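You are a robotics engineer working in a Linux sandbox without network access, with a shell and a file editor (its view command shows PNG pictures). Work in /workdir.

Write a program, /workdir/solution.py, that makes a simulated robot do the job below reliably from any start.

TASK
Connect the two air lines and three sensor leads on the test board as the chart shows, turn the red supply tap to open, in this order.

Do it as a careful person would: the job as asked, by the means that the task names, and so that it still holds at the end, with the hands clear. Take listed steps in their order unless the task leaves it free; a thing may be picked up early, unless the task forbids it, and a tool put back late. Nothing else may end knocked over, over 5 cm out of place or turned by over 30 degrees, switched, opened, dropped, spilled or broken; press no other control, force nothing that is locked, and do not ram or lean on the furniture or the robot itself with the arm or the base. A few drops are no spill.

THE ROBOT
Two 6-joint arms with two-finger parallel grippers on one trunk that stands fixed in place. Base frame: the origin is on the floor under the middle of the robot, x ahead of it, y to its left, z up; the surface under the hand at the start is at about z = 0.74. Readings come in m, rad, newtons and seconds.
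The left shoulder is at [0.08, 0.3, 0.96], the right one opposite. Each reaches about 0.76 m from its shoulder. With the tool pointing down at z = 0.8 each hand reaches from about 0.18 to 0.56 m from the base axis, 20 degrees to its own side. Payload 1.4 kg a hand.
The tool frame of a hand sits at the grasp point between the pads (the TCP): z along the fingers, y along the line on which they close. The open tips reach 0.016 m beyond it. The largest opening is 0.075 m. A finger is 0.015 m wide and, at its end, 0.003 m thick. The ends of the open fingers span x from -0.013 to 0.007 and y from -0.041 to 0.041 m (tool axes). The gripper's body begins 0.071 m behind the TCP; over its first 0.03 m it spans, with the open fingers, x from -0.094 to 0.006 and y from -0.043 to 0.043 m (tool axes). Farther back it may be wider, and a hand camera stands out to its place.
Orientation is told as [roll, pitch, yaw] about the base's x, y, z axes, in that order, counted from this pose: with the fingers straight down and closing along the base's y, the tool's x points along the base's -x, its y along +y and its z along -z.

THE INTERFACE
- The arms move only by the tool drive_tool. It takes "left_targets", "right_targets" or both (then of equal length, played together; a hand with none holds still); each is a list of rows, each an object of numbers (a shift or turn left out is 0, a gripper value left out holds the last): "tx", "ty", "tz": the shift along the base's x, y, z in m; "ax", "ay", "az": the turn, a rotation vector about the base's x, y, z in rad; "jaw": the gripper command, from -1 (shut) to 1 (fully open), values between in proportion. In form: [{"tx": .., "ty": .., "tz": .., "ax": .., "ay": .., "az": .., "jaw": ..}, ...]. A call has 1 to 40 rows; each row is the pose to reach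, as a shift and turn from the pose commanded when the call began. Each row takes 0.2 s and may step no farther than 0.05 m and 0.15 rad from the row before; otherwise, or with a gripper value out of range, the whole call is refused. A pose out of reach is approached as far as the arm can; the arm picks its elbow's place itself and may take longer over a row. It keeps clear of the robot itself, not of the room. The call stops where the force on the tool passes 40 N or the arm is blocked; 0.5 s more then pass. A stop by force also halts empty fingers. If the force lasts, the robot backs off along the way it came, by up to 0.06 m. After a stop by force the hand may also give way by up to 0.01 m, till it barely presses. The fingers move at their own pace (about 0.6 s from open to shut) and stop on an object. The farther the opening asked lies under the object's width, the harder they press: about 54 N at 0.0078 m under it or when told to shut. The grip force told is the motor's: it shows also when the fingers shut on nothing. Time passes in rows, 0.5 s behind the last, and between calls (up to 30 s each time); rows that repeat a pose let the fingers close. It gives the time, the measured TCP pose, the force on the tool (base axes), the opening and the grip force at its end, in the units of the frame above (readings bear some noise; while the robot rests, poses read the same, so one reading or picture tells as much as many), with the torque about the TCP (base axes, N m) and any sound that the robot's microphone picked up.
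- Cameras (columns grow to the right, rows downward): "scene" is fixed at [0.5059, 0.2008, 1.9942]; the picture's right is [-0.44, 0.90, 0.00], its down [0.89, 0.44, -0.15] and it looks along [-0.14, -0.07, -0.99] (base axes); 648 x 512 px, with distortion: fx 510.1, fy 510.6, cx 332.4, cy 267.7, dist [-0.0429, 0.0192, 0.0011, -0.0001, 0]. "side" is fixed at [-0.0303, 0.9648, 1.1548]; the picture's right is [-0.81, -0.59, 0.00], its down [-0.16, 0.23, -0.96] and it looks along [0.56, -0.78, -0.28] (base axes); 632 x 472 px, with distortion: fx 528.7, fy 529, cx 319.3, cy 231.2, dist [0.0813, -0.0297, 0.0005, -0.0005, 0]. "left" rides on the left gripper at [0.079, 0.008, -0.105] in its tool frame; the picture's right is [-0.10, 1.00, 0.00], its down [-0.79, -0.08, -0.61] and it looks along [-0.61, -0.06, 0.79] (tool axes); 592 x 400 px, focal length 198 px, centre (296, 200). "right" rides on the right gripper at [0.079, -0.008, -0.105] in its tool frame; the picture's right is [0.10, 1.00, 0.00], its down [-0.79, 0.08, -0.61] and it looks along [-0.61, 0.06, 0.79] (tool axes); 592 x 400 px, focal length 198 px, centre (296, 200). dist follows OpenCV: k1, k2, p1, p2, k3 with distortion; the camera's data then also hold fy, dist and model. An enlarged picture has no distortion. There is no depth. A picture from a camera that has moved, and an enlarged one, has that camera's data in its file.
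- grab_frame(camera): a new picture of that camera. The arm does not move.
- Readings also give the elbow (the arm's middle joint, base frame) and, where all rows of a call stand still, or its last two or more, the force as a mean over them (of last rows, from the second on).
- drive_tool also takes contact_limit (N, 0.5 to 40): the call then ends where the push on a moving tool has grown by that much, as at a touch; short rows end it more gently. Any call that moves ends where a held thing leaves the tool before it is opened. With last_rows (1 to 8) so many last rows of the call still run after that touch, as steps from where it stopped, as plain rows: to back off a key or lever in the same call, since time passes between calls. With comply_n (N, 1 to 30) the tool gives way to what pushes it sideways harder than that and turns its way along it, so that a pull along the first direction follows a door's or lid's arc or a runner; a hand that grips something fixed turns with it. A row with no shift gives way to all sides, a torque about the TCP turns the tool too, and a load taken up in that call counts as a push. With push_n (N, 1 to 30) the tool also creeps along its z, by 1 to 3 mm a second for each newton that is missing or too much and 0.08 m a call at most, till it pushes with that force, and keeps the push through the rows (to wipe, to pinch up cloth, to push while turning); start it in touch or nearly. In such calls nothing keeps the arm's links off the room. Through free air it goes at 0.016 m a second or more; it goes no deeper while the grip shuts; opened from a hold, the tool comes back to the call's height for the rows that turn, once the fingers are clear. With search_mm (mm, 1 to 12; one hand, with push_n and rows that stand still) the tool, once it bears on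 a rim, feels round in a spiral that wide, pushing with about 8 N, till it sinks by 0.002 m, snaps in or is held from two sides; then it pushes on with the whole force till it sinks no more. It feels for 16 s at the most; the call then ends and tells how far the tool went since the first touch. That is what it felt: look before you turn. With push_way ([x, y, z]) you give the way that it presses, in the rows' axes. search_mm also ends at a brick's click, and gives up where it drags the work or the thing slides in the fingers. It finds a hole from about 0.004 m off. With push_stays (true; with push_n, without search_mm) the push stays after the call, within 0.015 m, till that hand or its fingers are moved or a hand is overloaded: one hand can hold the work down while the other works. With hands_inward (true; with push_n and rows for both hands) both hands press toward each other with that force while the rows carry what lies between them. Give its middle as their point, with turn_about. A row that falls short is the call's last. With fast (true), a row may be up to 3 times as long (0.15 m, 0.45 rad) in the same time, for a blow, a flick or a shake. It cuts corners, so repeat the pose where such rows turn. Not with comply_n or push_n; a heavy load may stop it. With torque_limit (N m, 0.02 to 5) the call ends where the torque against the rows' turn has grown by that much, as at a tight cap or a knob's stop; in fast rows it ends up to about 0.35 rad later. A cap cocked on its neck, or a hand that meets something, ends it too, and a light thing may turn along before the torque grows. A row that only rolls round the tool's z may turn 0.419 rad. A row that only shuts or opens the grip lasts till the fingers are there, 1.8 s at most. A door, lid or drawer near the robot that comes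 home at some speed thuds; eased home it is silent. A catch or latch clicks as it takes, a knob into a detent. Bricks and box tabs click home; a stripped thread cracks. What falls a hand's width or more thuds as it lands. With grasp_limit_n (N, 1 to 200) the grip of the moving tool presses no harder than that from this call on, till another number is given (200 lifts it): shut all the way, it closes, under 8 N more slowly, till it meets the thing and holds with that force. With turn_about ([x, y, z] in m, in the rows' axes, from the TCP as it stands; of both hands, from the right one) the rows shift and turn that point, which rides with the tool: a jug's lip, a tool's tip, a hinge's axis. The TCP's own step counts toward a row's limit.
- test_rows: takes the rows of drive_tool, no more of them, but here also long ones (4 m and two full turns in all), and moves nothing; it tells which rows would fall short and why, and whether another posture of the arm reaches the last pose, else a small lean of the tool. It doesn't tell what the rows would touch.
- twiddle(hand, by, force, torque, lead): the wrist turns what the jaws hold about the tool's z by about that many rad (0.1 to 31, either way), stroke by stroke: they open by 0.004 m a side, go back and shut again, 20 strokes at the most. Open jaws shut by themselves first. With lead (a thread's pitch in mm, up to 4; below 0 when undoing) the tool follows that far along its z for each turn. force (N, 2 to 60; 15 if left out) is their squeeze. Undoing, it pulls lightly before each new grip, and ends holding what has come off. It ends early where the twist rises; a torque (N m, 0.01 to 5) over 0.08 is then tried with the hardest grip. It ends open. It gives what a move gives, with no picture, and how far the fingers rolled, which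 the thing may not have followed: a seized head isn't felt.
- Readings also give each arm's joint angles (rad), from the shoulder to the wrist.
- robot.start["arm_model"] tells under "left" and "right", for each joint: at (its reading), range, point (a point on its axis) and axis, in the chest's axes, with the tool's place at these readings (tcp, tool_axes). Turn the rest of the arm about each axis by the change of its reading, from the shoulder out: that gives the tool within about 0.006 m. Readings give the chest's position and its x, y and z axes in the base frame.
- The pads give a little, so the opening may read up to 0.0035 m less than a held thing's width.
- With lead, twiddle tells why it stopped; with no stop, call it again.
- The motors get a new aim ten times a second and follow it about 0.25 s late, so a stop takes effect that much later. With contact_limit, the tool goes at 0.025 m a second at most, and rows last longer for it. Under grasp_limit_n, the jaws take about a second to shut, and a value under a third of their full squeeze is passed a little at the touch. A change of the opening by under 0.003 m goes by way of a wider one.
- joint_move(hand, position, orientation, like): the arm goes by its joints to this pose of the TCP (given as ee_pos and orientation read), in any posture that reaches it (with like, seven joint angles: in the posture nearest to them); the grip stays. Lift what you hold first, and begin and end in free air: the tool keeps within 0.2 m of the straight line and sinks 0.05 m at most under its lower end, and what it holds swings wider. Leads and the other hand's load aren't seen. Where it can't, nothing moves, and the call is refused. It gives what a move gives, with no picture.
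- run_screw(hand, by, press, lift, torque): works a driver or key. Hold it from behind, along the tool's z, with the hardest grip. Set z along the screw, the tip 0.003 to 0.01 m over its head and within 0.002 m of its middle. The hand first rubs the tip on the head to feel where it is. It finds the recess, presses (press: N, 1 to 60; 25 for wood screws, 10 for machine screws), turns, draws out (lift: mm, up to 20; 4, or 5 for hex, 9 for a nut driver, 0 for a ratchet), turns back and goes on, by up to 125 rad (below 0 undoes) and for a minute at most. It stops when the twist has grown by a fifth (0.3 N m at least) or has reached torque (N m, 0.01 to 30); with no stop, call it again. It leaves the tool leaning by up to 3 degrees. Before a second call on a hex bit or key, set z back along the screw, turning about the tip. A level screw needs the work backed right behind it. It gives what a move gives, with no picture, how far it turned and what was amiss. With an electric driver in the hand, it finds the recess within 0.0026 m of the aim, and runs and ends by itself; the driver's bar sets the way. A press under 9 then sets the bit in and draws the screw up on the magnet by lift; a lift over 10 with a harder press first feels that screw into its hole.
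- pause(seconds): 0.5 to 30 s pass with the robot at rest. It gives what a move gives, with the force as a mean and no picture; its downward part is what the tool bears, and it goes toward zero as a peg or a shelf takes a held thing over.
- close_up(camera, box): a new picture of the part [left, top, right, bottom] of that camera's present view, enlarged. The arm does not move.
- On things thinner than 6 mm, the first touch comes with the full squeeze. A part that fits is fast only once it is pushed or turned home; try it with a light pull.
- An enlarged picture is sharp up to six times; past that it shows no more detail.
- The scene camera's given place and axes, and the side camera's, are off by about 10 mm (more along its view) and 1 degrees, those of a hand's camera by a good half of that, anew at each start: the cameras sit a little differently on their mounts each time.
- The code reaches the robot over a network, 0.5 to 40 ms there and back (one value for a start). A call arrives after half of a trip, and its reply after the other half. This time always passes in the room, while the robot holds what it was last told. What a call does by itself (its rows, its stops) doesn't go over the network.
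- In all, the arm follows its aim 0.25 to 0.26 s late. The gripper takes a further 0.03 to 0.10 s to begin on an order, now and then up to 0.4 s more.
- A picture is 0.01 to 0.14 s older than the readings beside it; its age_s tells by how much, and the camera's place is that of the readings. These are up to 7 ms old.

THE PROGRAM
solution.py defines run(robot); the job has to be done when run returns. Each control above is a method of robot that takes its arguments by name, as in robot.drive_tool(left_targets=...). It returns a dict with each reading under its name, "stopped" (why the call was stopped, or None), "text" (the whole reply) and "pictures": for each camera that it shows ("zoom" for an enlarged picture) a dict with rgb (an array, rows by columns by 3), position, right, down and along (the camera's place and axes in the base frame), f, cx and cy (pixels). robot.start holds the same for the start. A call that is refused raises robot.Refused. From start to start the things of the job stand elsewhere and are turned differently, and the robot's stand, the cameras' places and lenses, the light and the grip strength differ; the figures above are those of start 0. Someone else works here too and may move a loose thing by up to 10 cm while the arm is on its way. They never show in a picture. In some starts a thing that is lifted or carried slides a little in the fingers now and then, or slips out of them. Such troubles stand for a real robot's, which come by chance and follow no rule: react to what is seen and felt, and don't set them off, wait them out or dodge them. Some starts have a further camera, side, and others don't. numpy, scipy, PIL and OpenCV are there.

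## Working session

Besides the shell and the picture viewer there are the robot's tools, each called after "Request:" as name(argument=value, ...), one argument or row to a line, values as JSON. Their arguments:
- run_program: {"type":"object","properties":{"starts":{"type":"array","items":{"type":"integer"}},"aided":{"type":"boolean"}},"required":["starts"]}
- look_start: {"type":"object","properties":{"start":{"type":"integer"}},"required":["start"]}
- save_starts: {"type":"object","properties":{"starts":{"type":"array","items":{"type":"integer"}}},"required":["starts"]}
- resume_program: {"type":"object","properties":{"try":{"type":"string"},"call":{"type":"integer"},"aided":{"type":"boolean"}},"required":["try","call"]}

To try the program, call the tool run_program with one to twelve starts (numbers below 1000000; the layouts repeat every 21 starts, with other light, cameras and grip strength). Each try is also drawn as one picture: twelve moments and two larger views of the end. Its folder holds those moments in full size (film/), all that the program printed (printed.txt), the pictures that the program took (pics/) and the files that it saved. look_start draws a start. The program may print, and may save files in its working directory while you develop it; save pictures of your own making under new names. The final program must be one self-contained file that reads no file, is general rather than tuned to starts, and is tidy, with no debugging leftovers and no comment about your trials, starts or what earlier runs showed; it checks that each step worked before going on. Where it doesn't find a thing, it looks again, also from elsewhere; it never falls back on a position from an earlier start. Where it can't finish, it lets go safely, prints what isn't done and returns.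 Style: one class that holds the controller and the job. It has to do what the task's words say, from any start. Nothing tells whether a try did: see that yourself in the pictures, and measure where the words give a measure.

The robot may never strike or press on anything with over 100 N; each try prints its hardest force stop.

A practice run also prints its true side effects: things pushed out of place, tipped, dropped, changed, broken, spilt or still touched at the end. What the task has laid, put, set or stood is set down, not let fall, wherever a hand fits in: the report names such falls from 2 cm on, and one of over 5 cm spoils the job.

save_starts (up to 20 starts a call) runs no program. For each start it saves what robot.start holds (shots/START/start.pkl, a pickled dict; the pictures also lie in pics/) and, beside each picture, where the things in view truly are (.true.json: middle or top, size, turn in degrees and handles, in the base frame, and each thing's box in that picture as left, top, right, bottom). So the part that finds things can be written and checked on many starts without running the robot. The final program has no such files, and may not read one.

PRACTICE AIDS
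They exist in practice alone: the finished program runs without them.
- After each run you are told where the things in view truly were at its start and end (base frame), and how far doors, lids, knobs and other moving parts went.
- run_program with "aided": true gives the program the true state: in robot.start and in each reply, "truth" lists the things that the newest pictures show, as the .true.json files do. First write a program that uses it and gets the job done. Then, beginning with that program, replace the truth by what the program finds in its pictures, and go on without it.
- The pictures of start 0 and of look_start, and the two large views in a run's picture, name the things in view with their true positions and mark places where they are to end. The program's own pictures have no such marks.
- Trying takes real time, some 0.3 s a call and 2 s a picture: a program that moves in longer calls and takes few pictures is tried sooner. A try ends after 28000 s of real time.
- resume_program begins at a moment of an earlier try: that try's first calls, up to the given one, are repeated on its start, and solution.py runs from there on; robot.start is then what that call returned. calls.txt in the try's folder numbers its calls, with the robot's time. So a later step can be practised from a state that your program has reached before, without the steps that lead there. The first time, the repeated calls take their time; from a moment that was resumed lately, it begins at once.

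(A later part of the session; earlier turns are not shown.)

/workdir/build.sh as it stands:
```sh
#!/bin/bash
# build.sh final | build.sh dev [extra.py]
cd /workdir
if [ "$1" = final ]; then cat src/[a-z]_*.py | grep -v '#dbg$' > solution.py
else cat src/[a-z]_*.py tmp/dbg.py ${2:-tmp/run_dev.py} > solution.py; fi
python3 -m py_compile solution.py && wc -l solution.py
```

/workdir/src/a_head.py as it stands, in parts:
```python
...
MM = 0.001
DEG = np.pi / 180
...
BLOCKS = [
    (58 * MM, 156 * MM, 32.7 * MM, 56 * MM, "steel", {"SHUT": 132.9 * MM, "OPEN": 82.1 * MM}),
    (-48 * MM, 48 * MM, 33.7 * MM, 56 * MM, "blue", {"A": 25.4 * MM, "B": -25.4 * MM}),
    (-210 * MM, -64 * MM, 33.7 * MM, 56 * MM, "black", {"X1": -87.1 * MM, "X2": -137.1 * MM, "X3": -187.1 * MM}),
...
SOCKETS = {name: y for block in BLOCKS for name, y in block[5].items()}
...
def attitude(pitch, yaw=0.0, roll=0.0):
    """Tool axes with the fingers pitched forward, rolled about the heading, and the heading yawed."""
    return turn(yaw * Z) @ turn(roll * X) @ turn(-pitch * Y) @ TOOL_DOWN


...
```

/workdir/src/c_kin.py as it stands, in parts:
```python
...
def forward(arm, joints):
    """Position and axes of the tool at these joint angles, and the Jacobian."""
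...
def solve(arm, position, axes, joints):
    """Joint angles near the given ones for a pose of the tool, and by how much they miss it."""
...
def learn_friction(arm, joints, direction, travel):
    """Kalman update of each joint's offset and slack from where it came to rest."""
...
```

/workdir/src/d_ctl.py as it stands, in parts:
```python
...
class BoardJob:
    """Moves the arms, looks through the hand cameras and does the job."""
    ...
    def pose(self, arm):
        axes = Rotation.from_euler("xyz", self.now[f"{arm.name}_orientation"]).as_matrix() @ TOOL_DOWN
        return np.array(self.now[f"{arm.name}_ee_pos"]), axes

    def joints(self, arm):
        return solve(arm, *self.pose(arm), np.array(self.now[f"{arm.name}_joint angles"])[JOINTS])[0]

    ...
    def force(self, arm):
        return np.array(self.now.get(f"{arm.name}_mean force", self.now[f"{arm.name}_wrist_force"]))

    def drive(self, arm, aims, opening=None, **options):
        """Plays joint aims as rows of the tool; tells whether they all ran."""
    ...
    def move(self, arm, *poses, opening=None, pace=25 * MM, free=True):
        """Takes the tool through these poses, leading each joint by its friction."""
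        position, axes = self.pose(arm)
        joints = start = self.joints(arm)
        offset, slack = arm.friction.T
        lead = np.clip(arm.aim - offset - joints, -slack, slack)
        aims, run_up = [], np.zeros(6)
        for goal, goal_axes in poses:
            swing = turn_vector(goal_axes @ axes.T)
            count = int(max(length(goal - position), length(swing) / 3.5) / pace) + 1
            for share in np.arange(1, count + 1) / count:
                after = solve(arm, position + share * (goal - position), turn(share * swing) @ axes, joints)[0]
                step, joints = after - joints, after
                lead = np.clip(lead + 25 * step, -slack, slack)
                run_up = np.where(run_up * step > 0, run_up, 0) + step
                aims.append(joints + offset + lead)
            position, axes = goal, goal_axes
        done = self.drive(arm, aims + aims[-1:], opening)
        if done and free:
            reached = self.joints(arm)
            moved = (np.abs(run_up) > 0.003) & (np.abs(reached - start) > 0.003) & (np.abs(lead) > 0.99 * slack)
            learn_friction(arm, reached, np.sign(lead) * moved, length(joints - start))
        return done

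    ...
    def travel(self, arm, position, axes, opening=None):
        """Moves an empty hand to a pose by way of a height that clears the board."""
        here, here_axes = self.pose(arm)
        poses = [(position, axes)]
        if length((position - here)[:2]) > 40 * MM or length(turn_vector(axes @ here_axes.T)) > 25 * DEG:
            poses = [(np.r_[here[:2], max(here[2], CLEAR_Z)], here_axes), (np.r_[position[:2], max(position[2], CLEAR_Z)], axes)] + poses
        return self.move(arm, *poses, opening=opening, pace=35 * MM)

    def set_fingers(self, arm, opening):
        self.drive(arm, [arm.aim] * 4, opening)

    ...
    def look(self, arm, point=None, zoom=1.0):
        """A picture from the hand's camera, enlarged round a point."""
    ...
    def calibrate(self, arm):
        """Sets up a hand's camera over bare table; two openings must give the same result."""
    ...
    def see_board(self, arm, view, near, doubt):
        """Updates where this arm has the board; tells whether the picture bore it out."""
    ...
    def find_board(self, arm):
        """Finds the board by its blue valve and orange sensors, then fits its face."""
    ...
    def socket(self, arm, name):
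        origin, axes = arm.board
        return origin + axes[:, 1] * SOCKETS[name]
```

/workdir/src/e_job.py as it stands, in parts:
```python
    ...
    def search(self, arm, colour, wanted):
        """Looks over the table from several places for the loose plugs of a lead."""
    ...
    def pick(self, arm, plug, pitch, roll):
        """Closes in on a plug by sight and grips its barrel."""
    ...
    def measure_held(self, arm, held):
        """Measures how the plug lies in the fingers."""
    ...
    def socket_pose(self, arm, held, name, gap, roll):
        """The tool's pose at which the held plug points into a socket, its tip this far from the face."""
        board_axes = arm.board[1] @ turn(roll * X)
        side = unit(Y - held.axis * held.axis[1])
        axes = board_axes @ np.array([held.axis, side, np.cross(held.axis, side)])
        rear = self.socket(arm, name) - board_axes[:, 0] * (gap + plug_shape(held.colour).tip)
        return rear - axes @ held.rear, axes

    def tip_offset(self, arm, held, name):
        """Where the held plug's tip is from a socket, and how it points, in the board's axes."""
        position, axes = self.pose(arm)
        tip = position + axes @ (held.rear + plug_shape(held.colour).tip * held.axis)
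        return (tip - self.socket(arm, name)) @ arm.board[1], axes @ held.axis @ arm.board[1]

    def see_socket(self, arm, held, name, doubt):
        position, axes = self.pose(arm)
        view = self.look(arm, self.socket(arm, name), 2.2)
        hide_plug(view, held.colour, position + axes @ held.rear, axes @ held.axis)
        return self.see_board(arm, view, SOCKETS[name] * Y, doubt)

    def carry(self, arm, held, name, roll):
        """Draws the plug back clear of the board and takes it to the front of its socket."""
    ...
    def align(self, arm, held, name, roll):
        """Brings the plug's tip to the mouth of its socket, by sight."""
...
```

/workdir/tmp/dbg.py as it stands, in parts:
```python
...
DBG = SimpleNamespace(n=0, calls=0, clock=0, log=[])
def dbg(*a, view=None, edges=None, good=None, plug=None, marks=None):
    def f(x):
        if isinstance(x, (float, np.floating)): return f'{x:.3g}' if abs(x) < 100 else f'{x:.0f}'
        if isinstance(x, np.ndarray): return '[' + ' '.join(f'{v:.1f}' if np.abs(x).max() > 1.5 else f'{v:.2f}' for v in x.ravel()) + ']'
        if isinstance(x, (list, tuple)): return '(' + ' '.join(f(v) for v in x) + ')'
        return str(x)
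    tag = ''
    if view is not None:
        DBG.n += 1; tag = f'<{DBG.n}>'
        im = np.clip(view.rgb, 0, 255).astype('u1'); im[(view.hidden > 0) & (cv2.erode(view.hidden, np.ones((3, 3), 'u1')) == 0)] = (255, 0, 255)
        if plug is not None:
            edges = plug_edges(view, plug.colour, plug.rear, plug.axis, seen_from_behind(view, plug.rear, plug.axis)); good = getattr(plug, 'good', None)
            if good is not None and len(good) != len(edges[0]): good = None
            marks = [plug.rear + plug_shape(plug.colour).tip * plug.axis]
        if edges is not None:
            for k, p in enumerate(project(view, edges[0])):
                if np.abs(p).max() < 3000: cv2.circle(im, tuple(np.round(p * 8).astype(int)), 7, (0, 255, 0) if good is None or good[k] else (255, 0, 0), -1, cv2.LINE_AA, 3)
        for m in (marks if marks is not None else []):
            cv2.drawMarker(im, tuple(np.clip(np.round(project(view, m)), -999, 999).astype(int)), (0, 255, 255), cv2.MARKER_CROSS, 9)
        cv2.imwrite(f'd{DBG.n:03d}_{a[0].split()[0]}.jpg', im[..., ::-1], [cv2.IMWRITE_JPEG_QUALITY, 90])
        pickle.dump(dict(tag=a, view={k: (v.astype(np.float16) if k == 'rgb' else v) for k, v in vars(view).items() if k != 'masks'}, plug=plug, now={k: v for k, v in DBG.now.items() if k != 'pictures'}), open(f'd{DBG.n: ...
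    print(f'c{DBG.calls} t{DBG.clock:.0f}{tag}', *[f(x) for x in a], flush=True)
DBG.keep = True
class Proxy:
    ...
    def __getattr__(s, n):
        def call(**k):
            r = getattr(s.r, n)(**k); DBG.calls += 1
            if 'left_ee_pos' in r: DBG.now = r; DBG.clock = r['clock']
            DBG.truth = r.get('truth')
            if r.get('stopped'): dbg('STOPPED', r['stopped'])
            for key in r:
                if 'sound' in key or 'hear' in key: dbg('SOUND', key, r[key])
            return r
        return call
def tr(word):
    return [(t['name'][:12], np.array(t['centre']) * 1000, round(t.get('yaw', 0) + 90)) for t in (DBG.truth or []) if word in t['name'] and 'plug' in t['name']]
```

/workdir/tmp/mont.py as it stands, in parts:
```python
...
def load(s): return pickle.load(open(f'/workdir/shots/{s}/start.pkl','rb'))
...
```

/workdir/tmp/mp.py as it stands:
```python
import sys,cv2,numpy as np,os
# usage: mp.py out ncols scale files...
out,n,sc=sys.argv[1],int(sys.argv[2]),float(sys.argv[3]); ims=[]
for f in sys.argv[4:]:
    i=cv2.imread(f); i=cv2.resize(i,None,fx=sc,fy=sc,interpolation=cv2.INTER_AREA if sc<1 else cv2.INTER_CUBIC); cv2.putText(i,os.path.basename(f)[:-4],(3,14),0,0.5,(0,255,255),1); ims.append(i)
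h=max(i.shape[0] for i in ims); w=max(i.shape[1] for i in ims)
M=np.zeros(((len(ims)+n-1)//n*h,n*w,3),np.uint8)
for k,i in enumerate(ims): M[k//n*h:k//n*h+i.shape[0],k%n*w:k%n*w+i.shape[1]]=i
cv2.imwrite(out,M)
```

View /workdir/tmp/a.png

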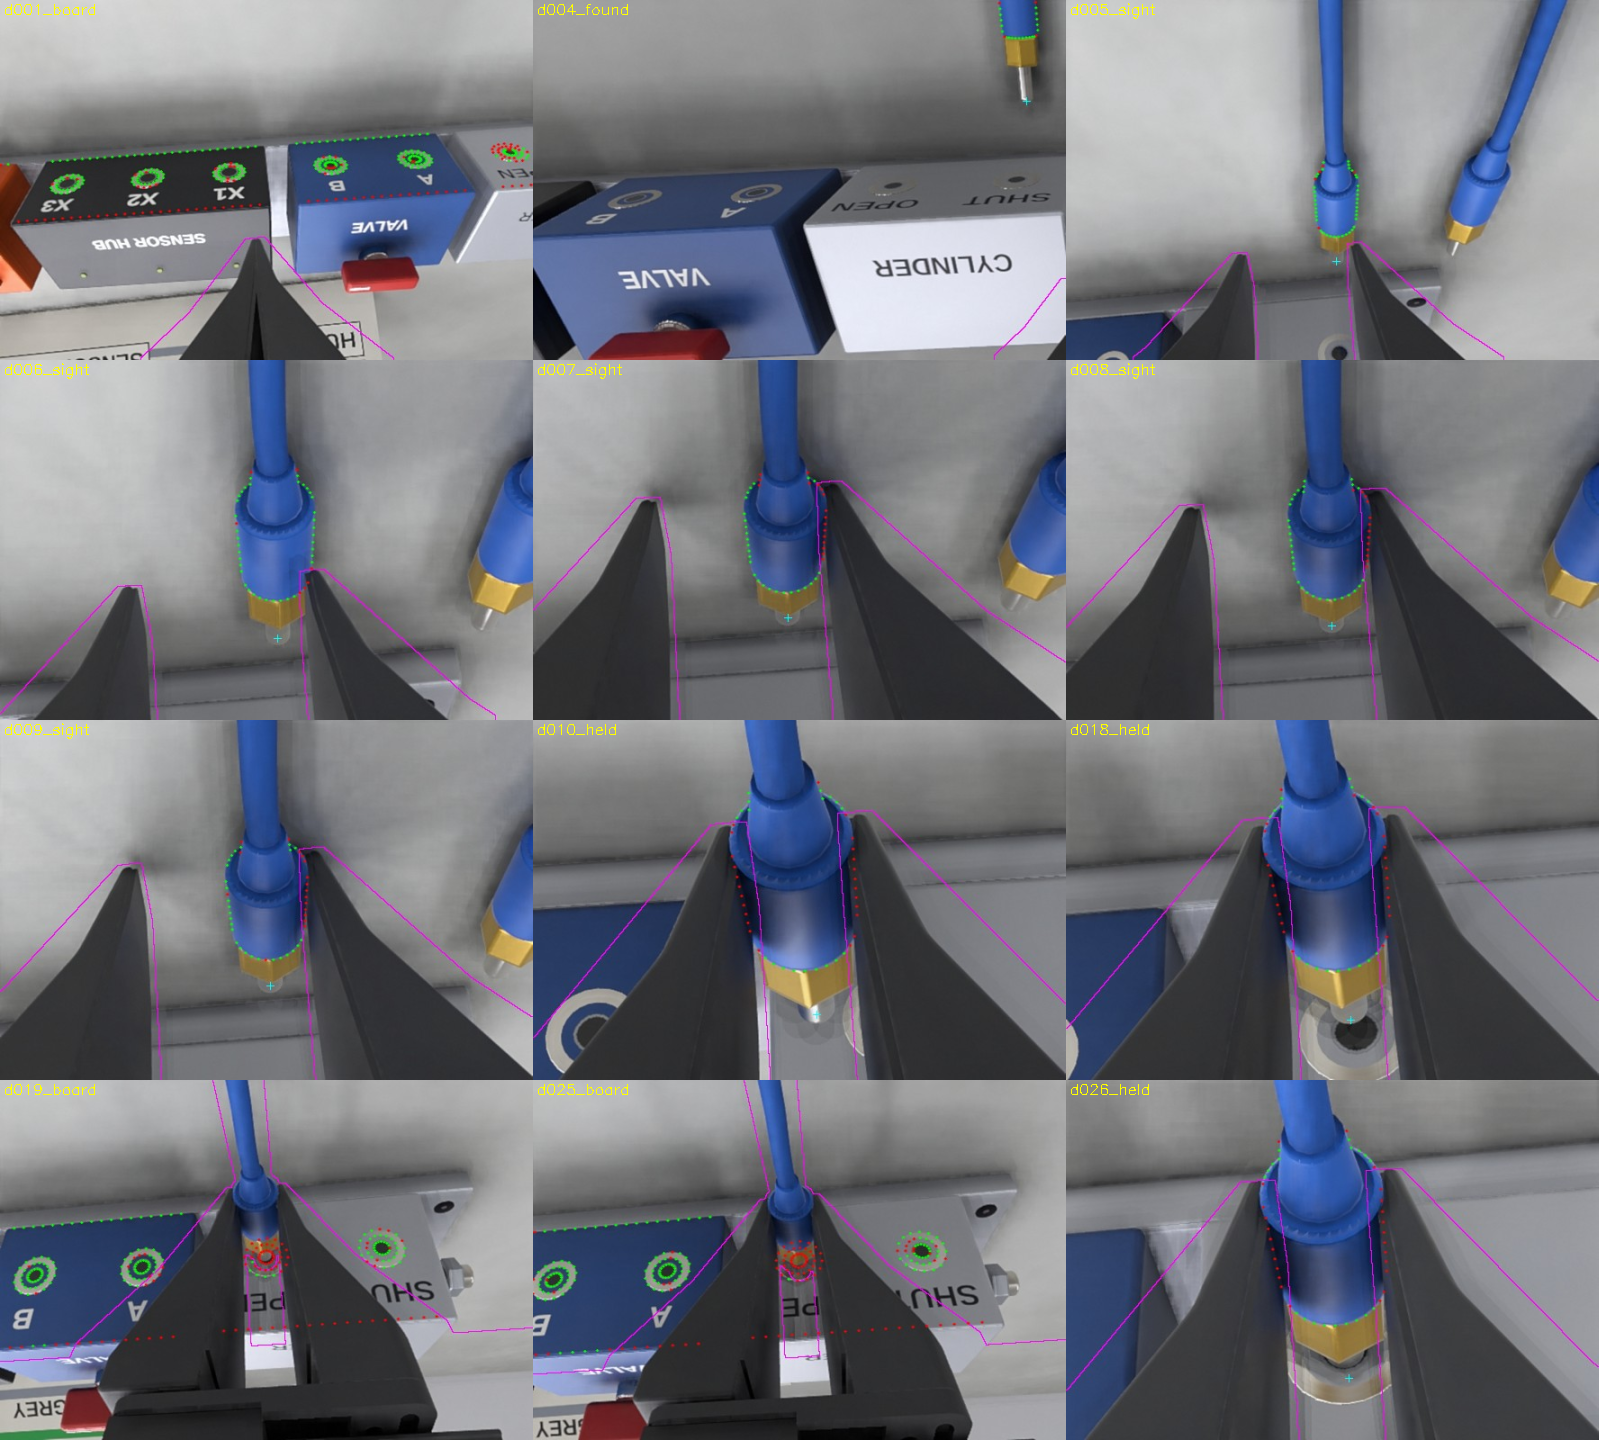

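```bash
cd /workdir; head -24 runs/007_start4/calls.txt | cut -c1-330; head -32 runs/007_start0/printed.txt | cut -c1-200
```

```text
1 2.4 s drive_tool
2 2.4 s close_up
3 4.0 s drive_tool
4 4.0 s close_up
5 6.2 s drive_tool
6 6.2 s grab_frame
7 6.3 s close_up
8 9.1 s drive_tool
9 9.2 s grab_frame
10 9.3 s close_up
11 9.6 s close_up
12 12.7 s drive_tool
13 12.8 s close_up
14 13.9 s drive_tool
15 14.8 s drive_tool
16 15.8 s drive_tool
17 15.8 s close_up
18 17.2 s drive_tool
19 17.3 s close_up
20 18.4 s drive_tool
21 18.4 s close_up
22 19.6 s drive_tool
23 19.6 s close_up
24 21.3 s drive_tool
c4 t4 calibrate left ([1.1 3.6 1.1] [1.5 3.5 0.5])
c7 t6<1> board 255 0.763 [1.5 -21.2 7.2] [0.1 2.0 1.8]
c10 t9<2> found blue [379.9 487.4 745.2] -11.4 1
c10 t9<3> found blue [370.3 437.5 745.5] -10.9 0.999
c11 t9 truth ((blue air plu [411.0 485.0 747.0] -12) (blue air plu [400.0 436.0 747.0] -12))
c13 t13<4> sight [381.2 439.0 741.6] -11 -0.0261 0.965
c15 t14<5> sight [381.6 437.9 742.7] -10.9 -0.871 0.923
c17 t15<6> sight [381.9 437.3 742.7] -11.1 -0.652 0.765
c17 t15 grip miss [2.3 0.7 2.5] [-0.8 -0.1 2.4]
c19 t16<7> sight [381.3 437.8 742.6] -11 -0.722 0.755
c19 t16 grip miss [2.4 0.4 2.4] [-1.6 0.4 2.1]
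c21 t17<8> sight [380.8 438.3 742.7] -10.9 -0.829 0.763
c21 t17 grip miss [1.6 -0.0 2.0] [0.10 0.40 1.50]
c22 t19 width 0.0133
c24 t23<9> held [9.2 -0.7 10.7] [-0.88 0.01 0.47] was [9.8 0.0 9.1] [-0.87 0.00 0.49] 0.366 0.889
c25 t23<10> board 148 0.881 [4.8 0.1 -8.0] [-0.6 4.9 1.3]
c29 t26<11> board 150 0.898 [0.94 -1.04 1.45] [-0.7 4.8 1.3]
c31 t28<12> board 163 0.906 [0.31 1.48 0.36] [-0.7 4.4 1.6]
c31 t28 tip [-3.2 -0.9 0.4] [-0.23 -0.60] [0.9 -1.6 -6.7 -4.7 -0.9 -0.8 4.2 18.2 13.3 17.6 12.2 12.3]
c33 t29<13> board 165 0.912 [0.58 0.98 0.23] [-0.5 4.2 1.7]
c33 t29 tip [-0.78 -1.14 1.11] [0.11 0.01] [0.9 -1.6 -1.9 -5.8 -1.5 -0.8 4.2 18.2 17.2 18.3 11.8 12.3]
c35 t30<14> board 160 0.884 [-0.28 0.15 0.12] [-0.4 4.4 1.5]
c35 t30 tip [-3.5 -0.9 -1.9] [0.06 0.25] [0.9 -1.6 -3.7 -4.2 -1.5 -1.3 4.2 18.2 16.1 17.6 11.8 12.5]
c37 t31<15> board 162 0.9 [-0.20 0.13 -0.06] [-0.4 4.3 1.6]
c37 t31 tip [-2.8 -0.9 -0.4] [-0.17 -0.31] [0.9 -1.6 -2.7 -5.2 -1.5 -1.0 4.2 18.2 15.4 16.9 11.8 12.4]
c39 t32<16> board 164 0.916 [0.25 -0.24 0.15] [-0.5 4.2 1.7]
c39 t32 tip [-2.2 -0.6 -0.5] [-0.18 -0.09] [0.9 -1.6 -2.7 -5.4 -1.5 -1.0 4.2 18.2 15.4 17.0 11.8 12.4]
c40 t32<17> held [8.8 -0.5 10.8] [-0.89 0.01 0.46] was [9.2 -0.7 10.7] [-0.88 0.01 0.47] 0.311 0.895
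c42 t33<18> board 157 0.867 [-0.44 0.08 -0.56] [-0.5 4.3 1.7]
c42 t33 push 0 [0.74 -0.16 1.14] [-0.17 0.36] [-4.0 -0.4 0.8] [-2.4 19.3 -21.9 17.6 12.3 14.4]
c44 t34<19> board 161 0.89 [0.24 -0.05 0.26] [-0.5 4.3 1.7]
c44 t34 push -3 [2.9 -0.4 -0.2] [-0.18 0.23] [-5.8 -0.4 0.7] [-3.7 18.6 -22.9 18.6 11.1 13.5]
```

```bash
cd /workdir; python3 - <<'E'
s=open('tmp/dbg.py').read()
s=s.replace("    print(f'c{DBG.calls} t{DBG.clock:.0f}{tag}', *[f(x) for x in a], flush=True)","    print(f'c{DBG.calls} t{DBG.clock:.0f}{tag}', *[f(x) for x in a], flush=True, file=DBG.file)")
s=s.replace("DBG.keep = True","DBG.keep = True; DBG.file = open('log.txt', 'w'); DBG.raw = open('raw.pkl', 'wb')")
s=s.replace("            DBG.truth = r.get('truth')\n","""            DBG.truth = r.get('truth')
            pickle.dump((DBG.calls, n, k, {a: b for a, b in r.items() if a != 'pictures'}), DBG.raw); DBG.raw.flush()
            if n == 'drive_tool':
                odd = [l for l in r['text'].split('\\n') if l.strip() and not l.startswith(('left', 'right', 'clock', 'chest', 'truth'))]
                if odd: dbg('TEXT', odd)
""")
open('tmp/dbg.py','w').write(s)
s=open('src/d_ctl.py').read()
s=s.replace('''            learn_friction(arm, reached''','''            dbg('  lag', np.round((arm.aim - reached) * 1000), 'exp', np.round((offset + lead) * 1000), 'miss', (self.pose(arm)[0] - position) / MM) if DBG.verbose else 0  #dbg
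            learn_friction(arm, reached''')
open('src/d_ctl.py','w').write(s)
s=open('src/a_head.py').read()
s=s.replace('32.7 * MM','35 * MM').replace('33.7 * MM','35 * MM')
open('src/a_head.py','w').write(s)
E
echo "DBG.verbose = False" >> tmp/dbg.py
cat > tmp/x1.py <<'E'
def run(robot):
    DBG.verbose = True
    j = BoardJob(Proxy(robot))
    for hand, colour, name in (('left', 'blue', 'OPEN'), ('right', 'yellow', 'JAW')):
        arm = j.arms[hand]
        j.calibrate(arm); j.find_board(arm)
        plugs = j.search(arm, colour, 2); dbg('truth', tr(colour))
        plug = min(plugs, key=lambda p: abs(p.rear[1]))
        held = j.pick(arm, plug, 28 * DEG, 0)
        j.carry(arm, held, name, 0); j.align(arm, held, name, 0); j.measure_held(arm, held)
        for gap in (0, -3, -6):
            j.move(arm, j.socket_pose(arm, held, name, gap * MM, 0), pace=3 * MM, free=False)
        for F in (2, 4, 7, 10, 13, 16, 20, 24):
            q = j.joints(arm); p, R, J = forward(arm, q); tipv = R @ (held.rear + 0.04 * held.axis); d = arm.board[1][:, 0]
            dq = np.linalg.solve(J, np.r_[d, 0, 0, 0])
            aim = q + arm.friction[:, 0] + np.clip(dq * 0.05, -1, 1) * 0 + np.sign(dq) * (np.abs(dq) > 0.5) * arm.friction[:, 1] + J.T @ np.r_[d * F, np.cross(tipv, d * F)] / np.array([80, 80, 80, 15, 10, 10.])
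            j.drive(arm, [(aim + arm.aim) / 2, aim, aim, aim, aim])
            j.see_socket(arm, held, name, 2 * MM); tip, axis = j.tip_offset(arm, held, name)
            dbg('push', F, tip / MM, axis[1:] / DEG, j.force(arm), np.array(j.now[hand + '_torque']), (arm.aim - j.joints(arm)) * 1000, tr(colour))
        j.measure_held(arm, held)
        j.move(arm, j.pose(arm), free=False)
        j.set_fingers(arm, 30 * MM); p, R = j.pose(arm); j.move(arm, (p + [-0.02, 0, 0.03], R))
        v = j.look(arm, j.socket(arm, name) - 0.02 * X, 3); j.see_board(arm, v, SOCKETS[name] * Y, 5 * MM); dbg('truth', tr(colour))
        j.travel(arm, np.array([0.35, arm.side * 0.45, 0.92]), attitude(0))
E
./build.sh dev tmp/x1.py
```

```text
923 solution.py
```

Request:
run_program(
  starts=[4],
  aided=true,
)

```text
start 4: the program ran to its end; ended at 117 s after 129 calls; force stops 0; side effects: none; picture: runs/008_start4/film.png
truly, at the start (base frame, m): blue air line middle [0.276, 0.385, 0.744]; blue air plug middle [0.399, 0.404, 0.747], turned -93.0 degrees; blue air plug middle [0.396, 0.355, 0.747], turned -93.0 degrees; red air line middle [0.407, 0.531, 0.744]; red air plug middle [0.522, 0.577, 0.747], turned -80.0 degrees; red air plug middle [0.531, 0.527, 0.747], turned -80.0 degrees; yellow sensor lead middle [0.304, -0.284, 0.743]; yellow sensor plug middle [0.408, -0.221, 0.747], turned -70.0 degrees; yellow sensor plug middle [0.425, -0.268, 0.747], turned -70.0 degrees; green sensor lead middle [0.403, -0.313, 0.744]; green sensor plug middle [0.525, -0.307, 0.747], turned -99.0 degrees; green sensor plug middle [0.516, -0.357, 0.747], turned -100.0 degrees; grey sensor lead middle [0.544, -0.376, 0.743]; grey sensor plug middle [0.65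, -0.339, 0.747], turned -130.0 degrees; grey sensor plug middle [0.618, -0.377, 0.747], turned -130.0 degrees; red supply tap middle [0.494, 0.215, 0.834], turned to 0.0 degrees (shut 0.0, open 90.0)
truly, at the end (base frame, m): blue air line middle [0.291, 0.315, 0.744]; blue air plug middle [0.402, 0.38, 0.748], turned -72.0 degrees; blue air plug middle [0.417, 0.3, 0.748], turned -83.0 degrees; red air line middle [0.407, 0.531, 0.744]; red air plug middle [0.522, 0.577, 0.747], turned -80.0 degrees; red air plug middle [0.531, 0.527, 0.747], turned -80.0 degrees; yellow sensor lead middle [0.324, -0.173, 0.753]; yellow sensor plug middle [0.433, -0.097, 0.783], turned -88.0 degrees; yellow sensor plug middle [0.444, -0.249, 0.748], turned -101.0 degrees; green sensor lead middle [0.416, -0.271, 0.744]; green sensor plug middle [0.526, -0.307, 0.747], turned -116.0 degrees; green sensor plug middle [0.525, -0.324, 0.747], turned -110.0 degrees; grey sensor lead middle [0.544, -0.376, 0.743]; grey sensor plug middle [0.65, -0.339, 0.747], turned -130.0 degrees; grey sensor plug middle [0.618, -0.377, 0.748], turned -130.0 degrees; red supply tap middle [0.494, 0.215, 0.834], turned to 0.0 degrees (shut 0.0, open 90.0)
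truly, parts that move: red supply tap turns from 0 (shut) to 90 (open) degrees: 0 at the start, 0 to 0 on the way, 0 at the end
```

```bash
cd /workdir; d=$(ls -d runs/*_start4 | tail -1); grep -v ' board ' $d/log.txt | sed 's/\.0 / /g;s/\.0\]/]/g' | cut -c1-230
```

```text
c1 t2   lag [6 18 23 -32 -15 20] exp [8 19 13 -20 -14 15] miss [0.4 -0.3 2.3]
c4 t4 calibrate left ([-6.9 -0.4 -1.8] [-7.2 -1 -1.8])
c5 t6   lag [-6 -23 11 -18 12 -16] exp [-8 -19 20 -28 14 -14] miss [0 1 -3.7]
c8 t9   lag [-24 57 -67 49 21 -50] exp [-8 19 -11 17 14 -14] miss [4.9 -7.3 -1.7]
c10 t9<2> found blue [376.1 406.1 742.6] -4.82 1
c10 t9<3> found blue [371.6 356 743.9] -4.8 1
c11 t9<4> found blue [372 356.1 743.2] -4.79 0.947
c11 t9 truth ((blue air plu [399 404 747] -3) (blue air plu [396 355 747] -3))
c12 t13   lag [-31 24 -34 24 -27 -21] exp [7 33 12 -28 -15 19] miss [-6.9 -13.2 -9.8]
c13 t13<5> sight [379.2 355.8 746.3] -5.18 0.726 1
c14 t14   lag [-40 16 -41 18 -28 -51] exp [-8 27 -38 -10 -15 -14] miss [4.5 -9.2 -2]
c15 t15   lag [-37 -22 -43 59 -25 -51] exp [-8 -20 -40 38 -15 -43] miss [4.8 -7.4 0.5]
c16 t16   lag [-43 -19 -42 56 -26 -46] exp [-36 -22 -40 58 -24 -48] miss [-0.4 -2.1 0.3]
c17 t16<6> sight [377.9 358.8 747.5] -4.8 1.08 1
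c19 t17<7> sight [376.7 358.6 746.7] -4.94 0.901 0.962
c19 t17 grip miss [-2.7 -1.5 0.8] [-3.4 -1.9 14.2]
c21 t18<8> sight [377.4 358.6 746.3] -4.73 1.04 0.959
c21 t18 grip miss [-2.8 -1.4 1.5] [-6.2 -1.5 10.3]
c23 t19<9> sight [377.5 358.8 746.3] -4.85 1.28 0.962
c23 t19 grip miss [-2.9 -1.1 1.6] [-7.7 -2.4 9.7]
c24 t21 width 0.0134
c25 t24   lag [-33 15 -18 13 -9 -19] exp [-9 19 -5 2 6 3] miss [-3.8 -5.8 -3.7]
c26 t24<10> held [4.6 -0.3 13.7] [-0.92 0.01 0.38] was [9.2 -0 9.3] [-0.89 -0.00 0.46] 0.443 1
c28 t26   lag [-45 21 -44 49 3 -50] exp [-40 17 -40 60 6 -47] miss [-3.5 -1.1 -0]
c29 t27   lag [-42 24 -45 12 -26 -47] exp [-44 20 -43 4 -26 -49] miss [2.1 0.6 1.4]
c30 t28   lag [-23 24 -44 49 -15 -16] exp [-11 20 -43 55 -17 1] miss [-1.5 -4.9 0.7]
c32 t29   lag [-44 23 -53 21 -27 -46] exp [-43 20 -43 10 -26 -49] miss [-1.06 -0.24 -0.87]
c33 t29 tip [-4 -0.5 -0.7] [-0.25 0.22] [-27.6 1.3 -31.7 33.1 -11.9 -21.7 16 20.6 19 18.9 14.8 24.8]
c34 t30   lag [-43 17 -42 50 -23 -17] exp [-44 22 -51 52 -27 3] miss [2.5 -1.2 0.6]
c35 t30 tip [-0.39 -0.37 0.82] [1.05 0.16] [-27.6 -0.9 -28.8 32.4 -11.9 -32 16 20.3 18.6 18.6 14.8 15.5]
c36 t32   lag [-32 -18 -17 14 -0 -51] exp [-26 -21 -10 14 3 -47] miss [-2.2 -1.5 -0.6]
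c37 t32 tip [-6.3 -3.3 -1.6] [0.17 -0.45] [-27.6 0.6 -32.1 32.4 -13.4 -33.1 16 19 15.6 18.6 13.7 16.2]
c38 t33   lag [-40 19 -50 20 -24 -43] exp [-44 20 -48 14 -27 -49] miss [0.38 0.88 -0.51]
c39 t33 tip [-2.7 -1.5 0.1] [-0.48 0.13] [-25.6 0.6 -32.9 32.4 -12.1 -31.5 15.8 19 16.1 18.6 12.8 15.5]
c40 t34   lag [-43 20 -47 50 -22 -17] exp [-41 20 -49 51 -25 -16] miss [0.81 -1.04 0.69]
c41 t34 tip [-1.36 -0.99 1.17] [-0.23 0.10] [-25.6 0.6 -32.9 32.1 -12.1 -32.1 15.8 19 16.1 18.5 12.8 15.1]
c42 t34<18> held [4.7 -0.5 14.6] [-0.93 0.01 0.36] was [4.6 -0.3 13.7] [-0.92 0.01 0.38] 0.511 0.882
c47 t39 push 2 [8.5 -1.3 3.7] [-0.10 0.14] [-4.4 0.1 0.3] [-0.04 -0.04 0.02] [-30.9 15.8 -53.2 17 -14.2 -32.8] ((blue air plu [401 384 748] 16) (blue air plu [420 298 791] -1))
c49 t41 push 4 [8.8 -1.5 3.7] [-0.12 -0.04] [-6.9 1.1 -0.3] [0.03 -0.03 0.02] [-25.7 10.3 -67.4 -18.2 -12 -30.9] ((blue air plu [401 384 748] 16) (blue air plu [420 298 791] -1))
c51 t42 push 7 [8.8 -1.5 5] [-0.14 -0.70] [-8.3 0.8 -1.4] [0.00 -0.01 0.07] [-25 4.8 -72.9 -86.6 -16.9 -32.4] ((blue air plu [401 384 748] 16) (blue air plu [420 298 793] -1))
c53 t44 push 10 [8.8 -1.9 6.8] [-0.23 -1.24] [-11.5 0.9 -2.3] [-0.06 0.04 0.09] [-24.2 -1.2 -89.4 -137.9 -17.9 -30.2] ((blue air plu [401 384 748] 16) (blue air plu [420 298 795] -1))
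c55 t46 push 13 [8.5 -2.4 7.8] [-0.22 -1.31] [-14 0.9 -2.9] [-0.04 0.11 0.00] [-24.7 -8.1 -109 -182.2 -20.7 -33] ((blue air plu [401 384 748] 16) (blue air plu [420 297 796] -1))
c57 t47 push 16 [8.6 -2.4 9.7] [-0.2 -1.9] [-15.8 0.9 -2.9] [-0.04 0.10 0.06] [-23.4 -13.9 -118.2 -243.2 -22.3 -32.2] ((blue air plu [401 385 748] 16) (blue air plu [420 297 798] -2))
c58 t49 TEXT (stops so far: 1 stopped in row 5 (left hand): the arm was blocked; the commanded pose is now the measured one)
c58 t49 STOPPED stopped in row 5 (left hand): the arm was blocked; the commanded pose is now the measured one
c59 t49 push 20 [8.6 -2.3 11.1] [-0.2 -2.6] [-19.2 0.8 -4.7] [0.01 0.08 0.01] [-25.6 0.6 -32.9 32.1 -12.1 -32.1] ((blue air plu [401 385 748] 16) (blue air plu [420 297 800] -2))
c60 t52 TEXT (stops so far: 2 stopped in row 9 (left hand): the arm was blocked; the commanded pose is now the measured one)
c60 t52 STOPPED stopped in row 9 (left hand): the arm was blocked; the commanded pose is now the measured one
c61 t52 push 24 [8.9 -2.5 13.3] [-0.3 -3] [-22.4 0.6 -5.5] [0.02 0.07 0.01] [-25.6 0.6 -32.9 32.1 -12.1 -32.1] ((blue air plu [401 385 748] 16) (blue air plu [420 297 802] -2))
c62 t52<27> held [5.3 -0.3 14.4] [-0.93 0.01 0.37] was [4.7 -0.5 14.6] [-0.93 0.01 0.36] 0.545 0.882
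c63 t54 TEXT (stops so far: 2)
c64 t55 TEXT (stops so far: 2)
c65 t56 TEXT (stops so far: 2)
c65 t56   lag [-20 -17 -21 72 -10 -25] exp [-15 -18 -17 51 -9 -23] miss [3.6 -1.5 0]
c66 t56 truth ((blue air plu [402 380 748] 18) (blue air plu [417 300 748] 7))
c67 t58 TEXT (stops so far: 2)
c67 t58   lag [-21 59 -88 64 14 -39] exp [-41 21 -53 72 1 -47] miss [-11.5 -0.2 4.5]
c68 t61 TEXT (stops so far: 2)
c68 t61   lag [1 19 4 -14 -15 18] exp [8 19 13 -20 -14 15] miss [-2.6 0.7 -1.8]
c70 t62 TEXT (stops so far: 2)
c71 t62 calibrate right ([-0.61 -0.97 -0.10] [-0.57 -1.13 -0.79])
c72 t64 TEXT (stops so far: 2)
c72 t64   lag [3 23 -22 -12 13 17] exp [3 19 -15 -16 14 17] miss [-0.30 -0.50 0.00]
c75 t68 TEXT (stops so far: 2)
c75 t68   lag [-23 58 -76 50 21 -50] exp [-9 19 -15 21 14 -14] miss [3.1 7.1 -2.3]
c77 t68<30> found yellow [378.9 -214 745.7] 17.1 1
c77 t68<31> found yellow [395.5 -262.5 743.6] 17.5 1
c77 t68 truth ((yellow senso [408 -221 747] 20) (yellow senso [425 -268 747] 20))
c78 t71 TEXT (stops so far: 2)
c78 t71   lag [-37 8 2 -15 -4 -22] exp [-2 19 6 -16 19 7] miss [-5.9 8.1 -4.5]
c79 t71<32> sight [391.1 -230.1 736.3] 19.7 0.0469 1
c80 t73 TEXT (stops so far: 2)
c80 t73   lag [-43 3 -22 15 -32 -55] exp [-20 11 -18 -15 -13 -37] miss [2.1 6 -1.3]
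c81 t74 TEXT (stops so far: 2)
c81 t74   lag [-46 -34 -21 39 -29 -49] exp [-37 -29 -18 30 -29 -51] miss [-0.7 2.7 -1.6]
c82 t75 TEXT (stops so far: 2)
c82 t75   lag [-46 -29 -22 44 -27 -20] exp [-44 -29 -18 39 -29 -0] miss [-1.4 1.8 -0.8]
c83 t75<33> sight [390.1 -229.8 738.1] 18.7 -0.0919 1
c84 t76 TEXT (stops so far: 2)
c85 t76<34> sight [393.1 -228.3 737.6] 19.1 -2.3 0.906
c85 t76 grip miss [-7.6 0.7 2.2] [-1.2 -2.5 8.3]
c86 t77 TEXT (stops so far: 2)
c87 t77<35> sight [393.5 -229.5 737.6] 18.9 -1.69 0.914
c87 t77 grip miss [-6.9 0.8 2.1] [-6.1 -0.8 4.1]
c88 t78 TEXT (stops so far: 2)
c89 t78<36> sight [394 -230.5 737.6] 18.7 -2.33 0.901
c89 t78 grip miss [-7.2 0.6 2.2] [-5.4 0.5 4.1]
c90 t80 TEXT (stops so far: 2)
c90 t80 width 0.0136
c91 t84 TEXT (stops so far: 2)
c91 t84   lag [-32 7 28 -30 1 -18] exp [-17 6 3 -3 12 -0] miss [0.9 5.8 5.4]
c92 t84<37> held [2.9 0.1 11.9] [-0.85 0.00 0.52] was [6.2 0 12] [-0.86 0.00 0.51] 0.303 0.765
c94 t86 TEXT (stops so far: 2)
c94 t86   lag [-39 13 -12 -19 -28 -45] exp [-45 6 -6 -12 -29 -49] miss [-1 -3.5 0.8]
c95 t87 TEXT (stops so far: 2)
c95 t87   lag [-29 6 -2 -21 -3 -13] exp [-13 11 -11 -17 -2 2] miss [-1.3 6.6 0.1]
c96 t88 TEXT (stops so far: 2)
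c96 t88   lag [-38 -33 28 -22 -28 -49] exp [-41 -28 18 -17 -28 -47] miss [2.4 0.3 0.4]
c98 t89 TEXT (stops so far: 2)
c98 t89   lag [-40 13 -11 15 -27 -49] exp [-39 7 -5 34 -28 -49] miss [-5.3 -2.3 -0.1]
c99 t89 tip [-8.5 -2.5 -2] [0.08 -1.41] [-34 -7.5 3.8 0.8 -6.8 -30.8 5.6 18.2 12.2 21.7 20.4 18.1]
c100 t90 TEXT (stops so far: 2)
c100 t90   lag [-30 8 18 -28 5 -38] exp [-28 11 16 -21 14 -39] miss [-0.5 -1.5 -0.7]
c101 t90 tip [-3.3 -2.8 -0.9] [-0.25 -0.07] [-34 -7.5 3.8 -2.4 -11.2 -30.8 5.6 18.2 12.2 23.6 16.5 18.1]
c102 t92 TEXT (stops so far: 2)
c102 t92   lag [-28 -26 3 -17 -23 -17] exp [-28 -26 5 -26 -28 -16] miss [1.01 1.24 -0.07]
c103 t92 tip [-1.6 0.6 -0.3] [0.02 0.15] [-34 -7.5 3.8 -0.7 -9.6 -30.8 5.6 18.2 12.2 22.7 15.2 18.1]
c104 t92<43> held [5.3 -0.3 8.4] [-0.83 0.01 0.55] was [2.9 0.1 11.9] [-0.85 0.00 0.52] 0.265 0.824
c105 t93 TEXT (stops so far: 2)
c106 t94 TEXT (stops so far: 2)
c107 t95 TEXT (stops so far: 2)
c108 t97 TEXT (stops so far: 2)
c109 t97 push 2 [3 0.1 -1.3] [0.79 -0.72] [-5.5 -1.7 0.9] [0.04 -0.07 -0.02] [-42.4 7.7 -12.4 -9.8 -6.5 -41.1] ((yellow senso [424 -96 783] 1) (yellow senso [444 -249 748] -11))
c110 t99 TEXT (stops so far: 2)
c111 t99 push 4 [4.1 0.1 -1.1] [1.34 -1.06] [-7.3 -1.3 0.1] [0.04 -0.02 -0.01] [-46 2 -16.8 -35.9 14.4 -37.9] ((yellow senso [425 -97 783] 1) (yellow senso [444 -249 748] -11))
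c112 t100 TEXT (stops so far: 2)
c113 t100 push 7 [5.4 0.2 -1.4] [1.6 -1.2] [-8.3 -1 -1] [-0.01 0.13 0.01] [-53.8 -3.7 -28.4 -72.8 38.9 -42.2] ((yellow senso [427 -97 783] 1) (yellow senso [444 -249 748] -11))
c114 t102 TEXT (stops so far: 2)
c115 t102 push 10 [6.7 0.2 -0.9] [2.1 -1.5] [-10.6 -0.1 -0.9] [0.02 0.05 0.02] [-62.7 -7.7 -38.4 -117.4 61.6 -40.4] ((yellow senso [428 -97 783] 2) (yellow senso [444 -249 748] -11))
c116 t104 TEXT (stops so far: 2)
c117 t104 push 13 [7.4 0 -1.3] [2.3 -1.6] [-13.9 -0.7 -1] [0.10 0.08 0.01] [-71.1 -12.2 -52.9 -155.4 87.7 -43.2] ((yellow senso [429 -97 783] 2) (yellow senso [444 -249 748] -11))
c118 t105 TEXT (stops so far: 2)
c119 t105 push 16 [7.7 0.4 -1.1] [2.8 -1.9] [-16 -0.1 -1.9] [0.04 0.10 0.05] [-78.3 -15.3 -64.5 -198.2 116.4 -41.3] ((yellow senso [429 -97 783] 3) (yellow senso [444 -249 748] -11))
c120 t107 TEXT (heard: snap stops so far: 2)
c120 t107 SOUND heard snap
c121 t107 push 20 [11.8 0.4 -1] [2.9 -1.7] [-17.8 1 -3.6] [0.02 0.21 0.05] [-85.3 -27.8 -75.2 -243.5 147.7 -42.5] ((yellow senso [433 -97 783] 3) (yellow senso [444 -249 748] -11))
c122 t109 TEXT (stops so far: 2)
c123 t109 push 24 [11.7 0.1 -1.1] [3 -1.9] [-24.1 1.3 -2.4] [0.07 0.07 0.04] [-98.9 -27.8 -99.4 -302.8 183.2 -49] ((yellow senso [433 -97 783] 3) (yellow senso [444 -249 748] -11))
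c124 t109<52> held [4.9 0.2 7.8] [-0.82 0.00 0.58] was [5.3 -0.3 8.4] [-0.83 0.01 0.55] 0.303 0.706
c125 t110 TEXT (stops so far: 2)
c126 t112 TEXT (stops so far: 2)
c127 t113 TEXT (stops so far: 2)
c127 t113   lag [-12 -85 88 -83 19 -4] exp [-28 -26 16 22 6 -13] miss [-3.1 -7.5 -8.4]
c128 t113 truth ((yellow senso [433 -97 783] 2) (yellow senso [444 -249 748] -11))
c129 t117 TEXT (stops so far: 2)
c129 t117   lag [-45 -7 2 -42 -10 -49] exp [-36 7 -5 16 6 -46] miss [-11.1 5.3 0.2]
```

```bash
cd /workdir; d=runs/008_start4; python3 tmp/mp.py tmp/a.png 3 0.9 $d/d009*.jpg $d/d010*.jpg $d/d036*.jpg $d/d037*.jpg $d/d052*.jpg $d/d053*.jpg
cat > tmp/raw.py <<'E'
import pickle
def raw(d):
    f=open(d+'/raw.pkl','rb'); out={}
    while True:
        try: c,n,k,r=pickle.load(f); out[c]=(n,k,r)
        except EOFError: return out
E
python3 - <<'E'
import sys; sys.path.insert(0,'/workdir/tmp')
from raw import raw
import numpy as np
np.set_printoptions(precision=3,suppress=True,linewidth=200)
R=raw('/workdir/runs/008_start4')
for c in (5,8):
    n,k,r=R[c]; print(np.array([list(x.values()) for x in k['left_targets']])); print(r['clock'],r['left_ee_pos'],r['left_orientation'],r['left_joint angles'])
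E
```

```text
[[ 0.004 -0.002  0.038 -0.011 -0.024  0.    -1.   ]
 [ 0.022 -0.     0.04  -0.009 -0.105  0.006 -1.   ]
 [ 0.04   0.002  0.043 -0.005 -0.186  0.015 -1.   ]
 [ 0.062  0.004  0.052 -0.006 -0.295 -0.014 -1.   ]
 [ 0.084  0.005  0.061 -0.003 -0.403 -0.011 -1.   ]
 [ 0.098  0.009  0.061  0.011 -0.483 -0.01  -1.   ]
 [ 0.098  0.009  0.061  0.011 -0.483 -0.01  -1.   ]
 [ 0.098  0.009  0.061  0.011 -0.483 -0.01  -1.   ]]
6.2 [0.42, 0.141, 0.8963] [0.002, -0.26, 0.004] [0.417, 0.433, 0.0, 1.616, 0.855, 1.677, 0.408]
[[-0.    -0.    -0.002  0.001  0.004  0.002 -1.   ]
 [-0.006  0.028  0.009 -0.018  0.073 -0.003 -1.   ]
 [-0.009  0.059  0.015 -0.018  0.12  -0.003 -1.   ]
 [-0.013  0.091  0.008 -0.012  0.204 -0.003 -1.   ]
 [-0.015  0.121  0.015 -0.015  0.252 -0.003 -1.   ]
 [-0.017  0.152  0.021 -0.018  0.299 -0.003 -1.   ]
 [-0.02   0.188  0.027  0.008  0.348 -0.    -1.   ]
 [-0.022  0.219  0.033  0.005  0.397 -0.002 -1.   ]
 [-0.025  0.249  0.039  0.003  0.446 -0.003 -1.   ]
 [-0.02   0.282  0.042  0.009  0.464 -0.002 -1.   ]
 [-0.02   0.282  0.042  0.009  0.464 -0.002 -1.   ]
 [-0.02   0.282  0.042  0.009  0.464 -0.002 -1.   ]]
9.0 [0.4049, 0.4127, 0.9483] [0.01, 0.129, 0.023] [-0.267, 0.661, 0.0, 1.098, 1.504, 1.613, -0.243]
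```

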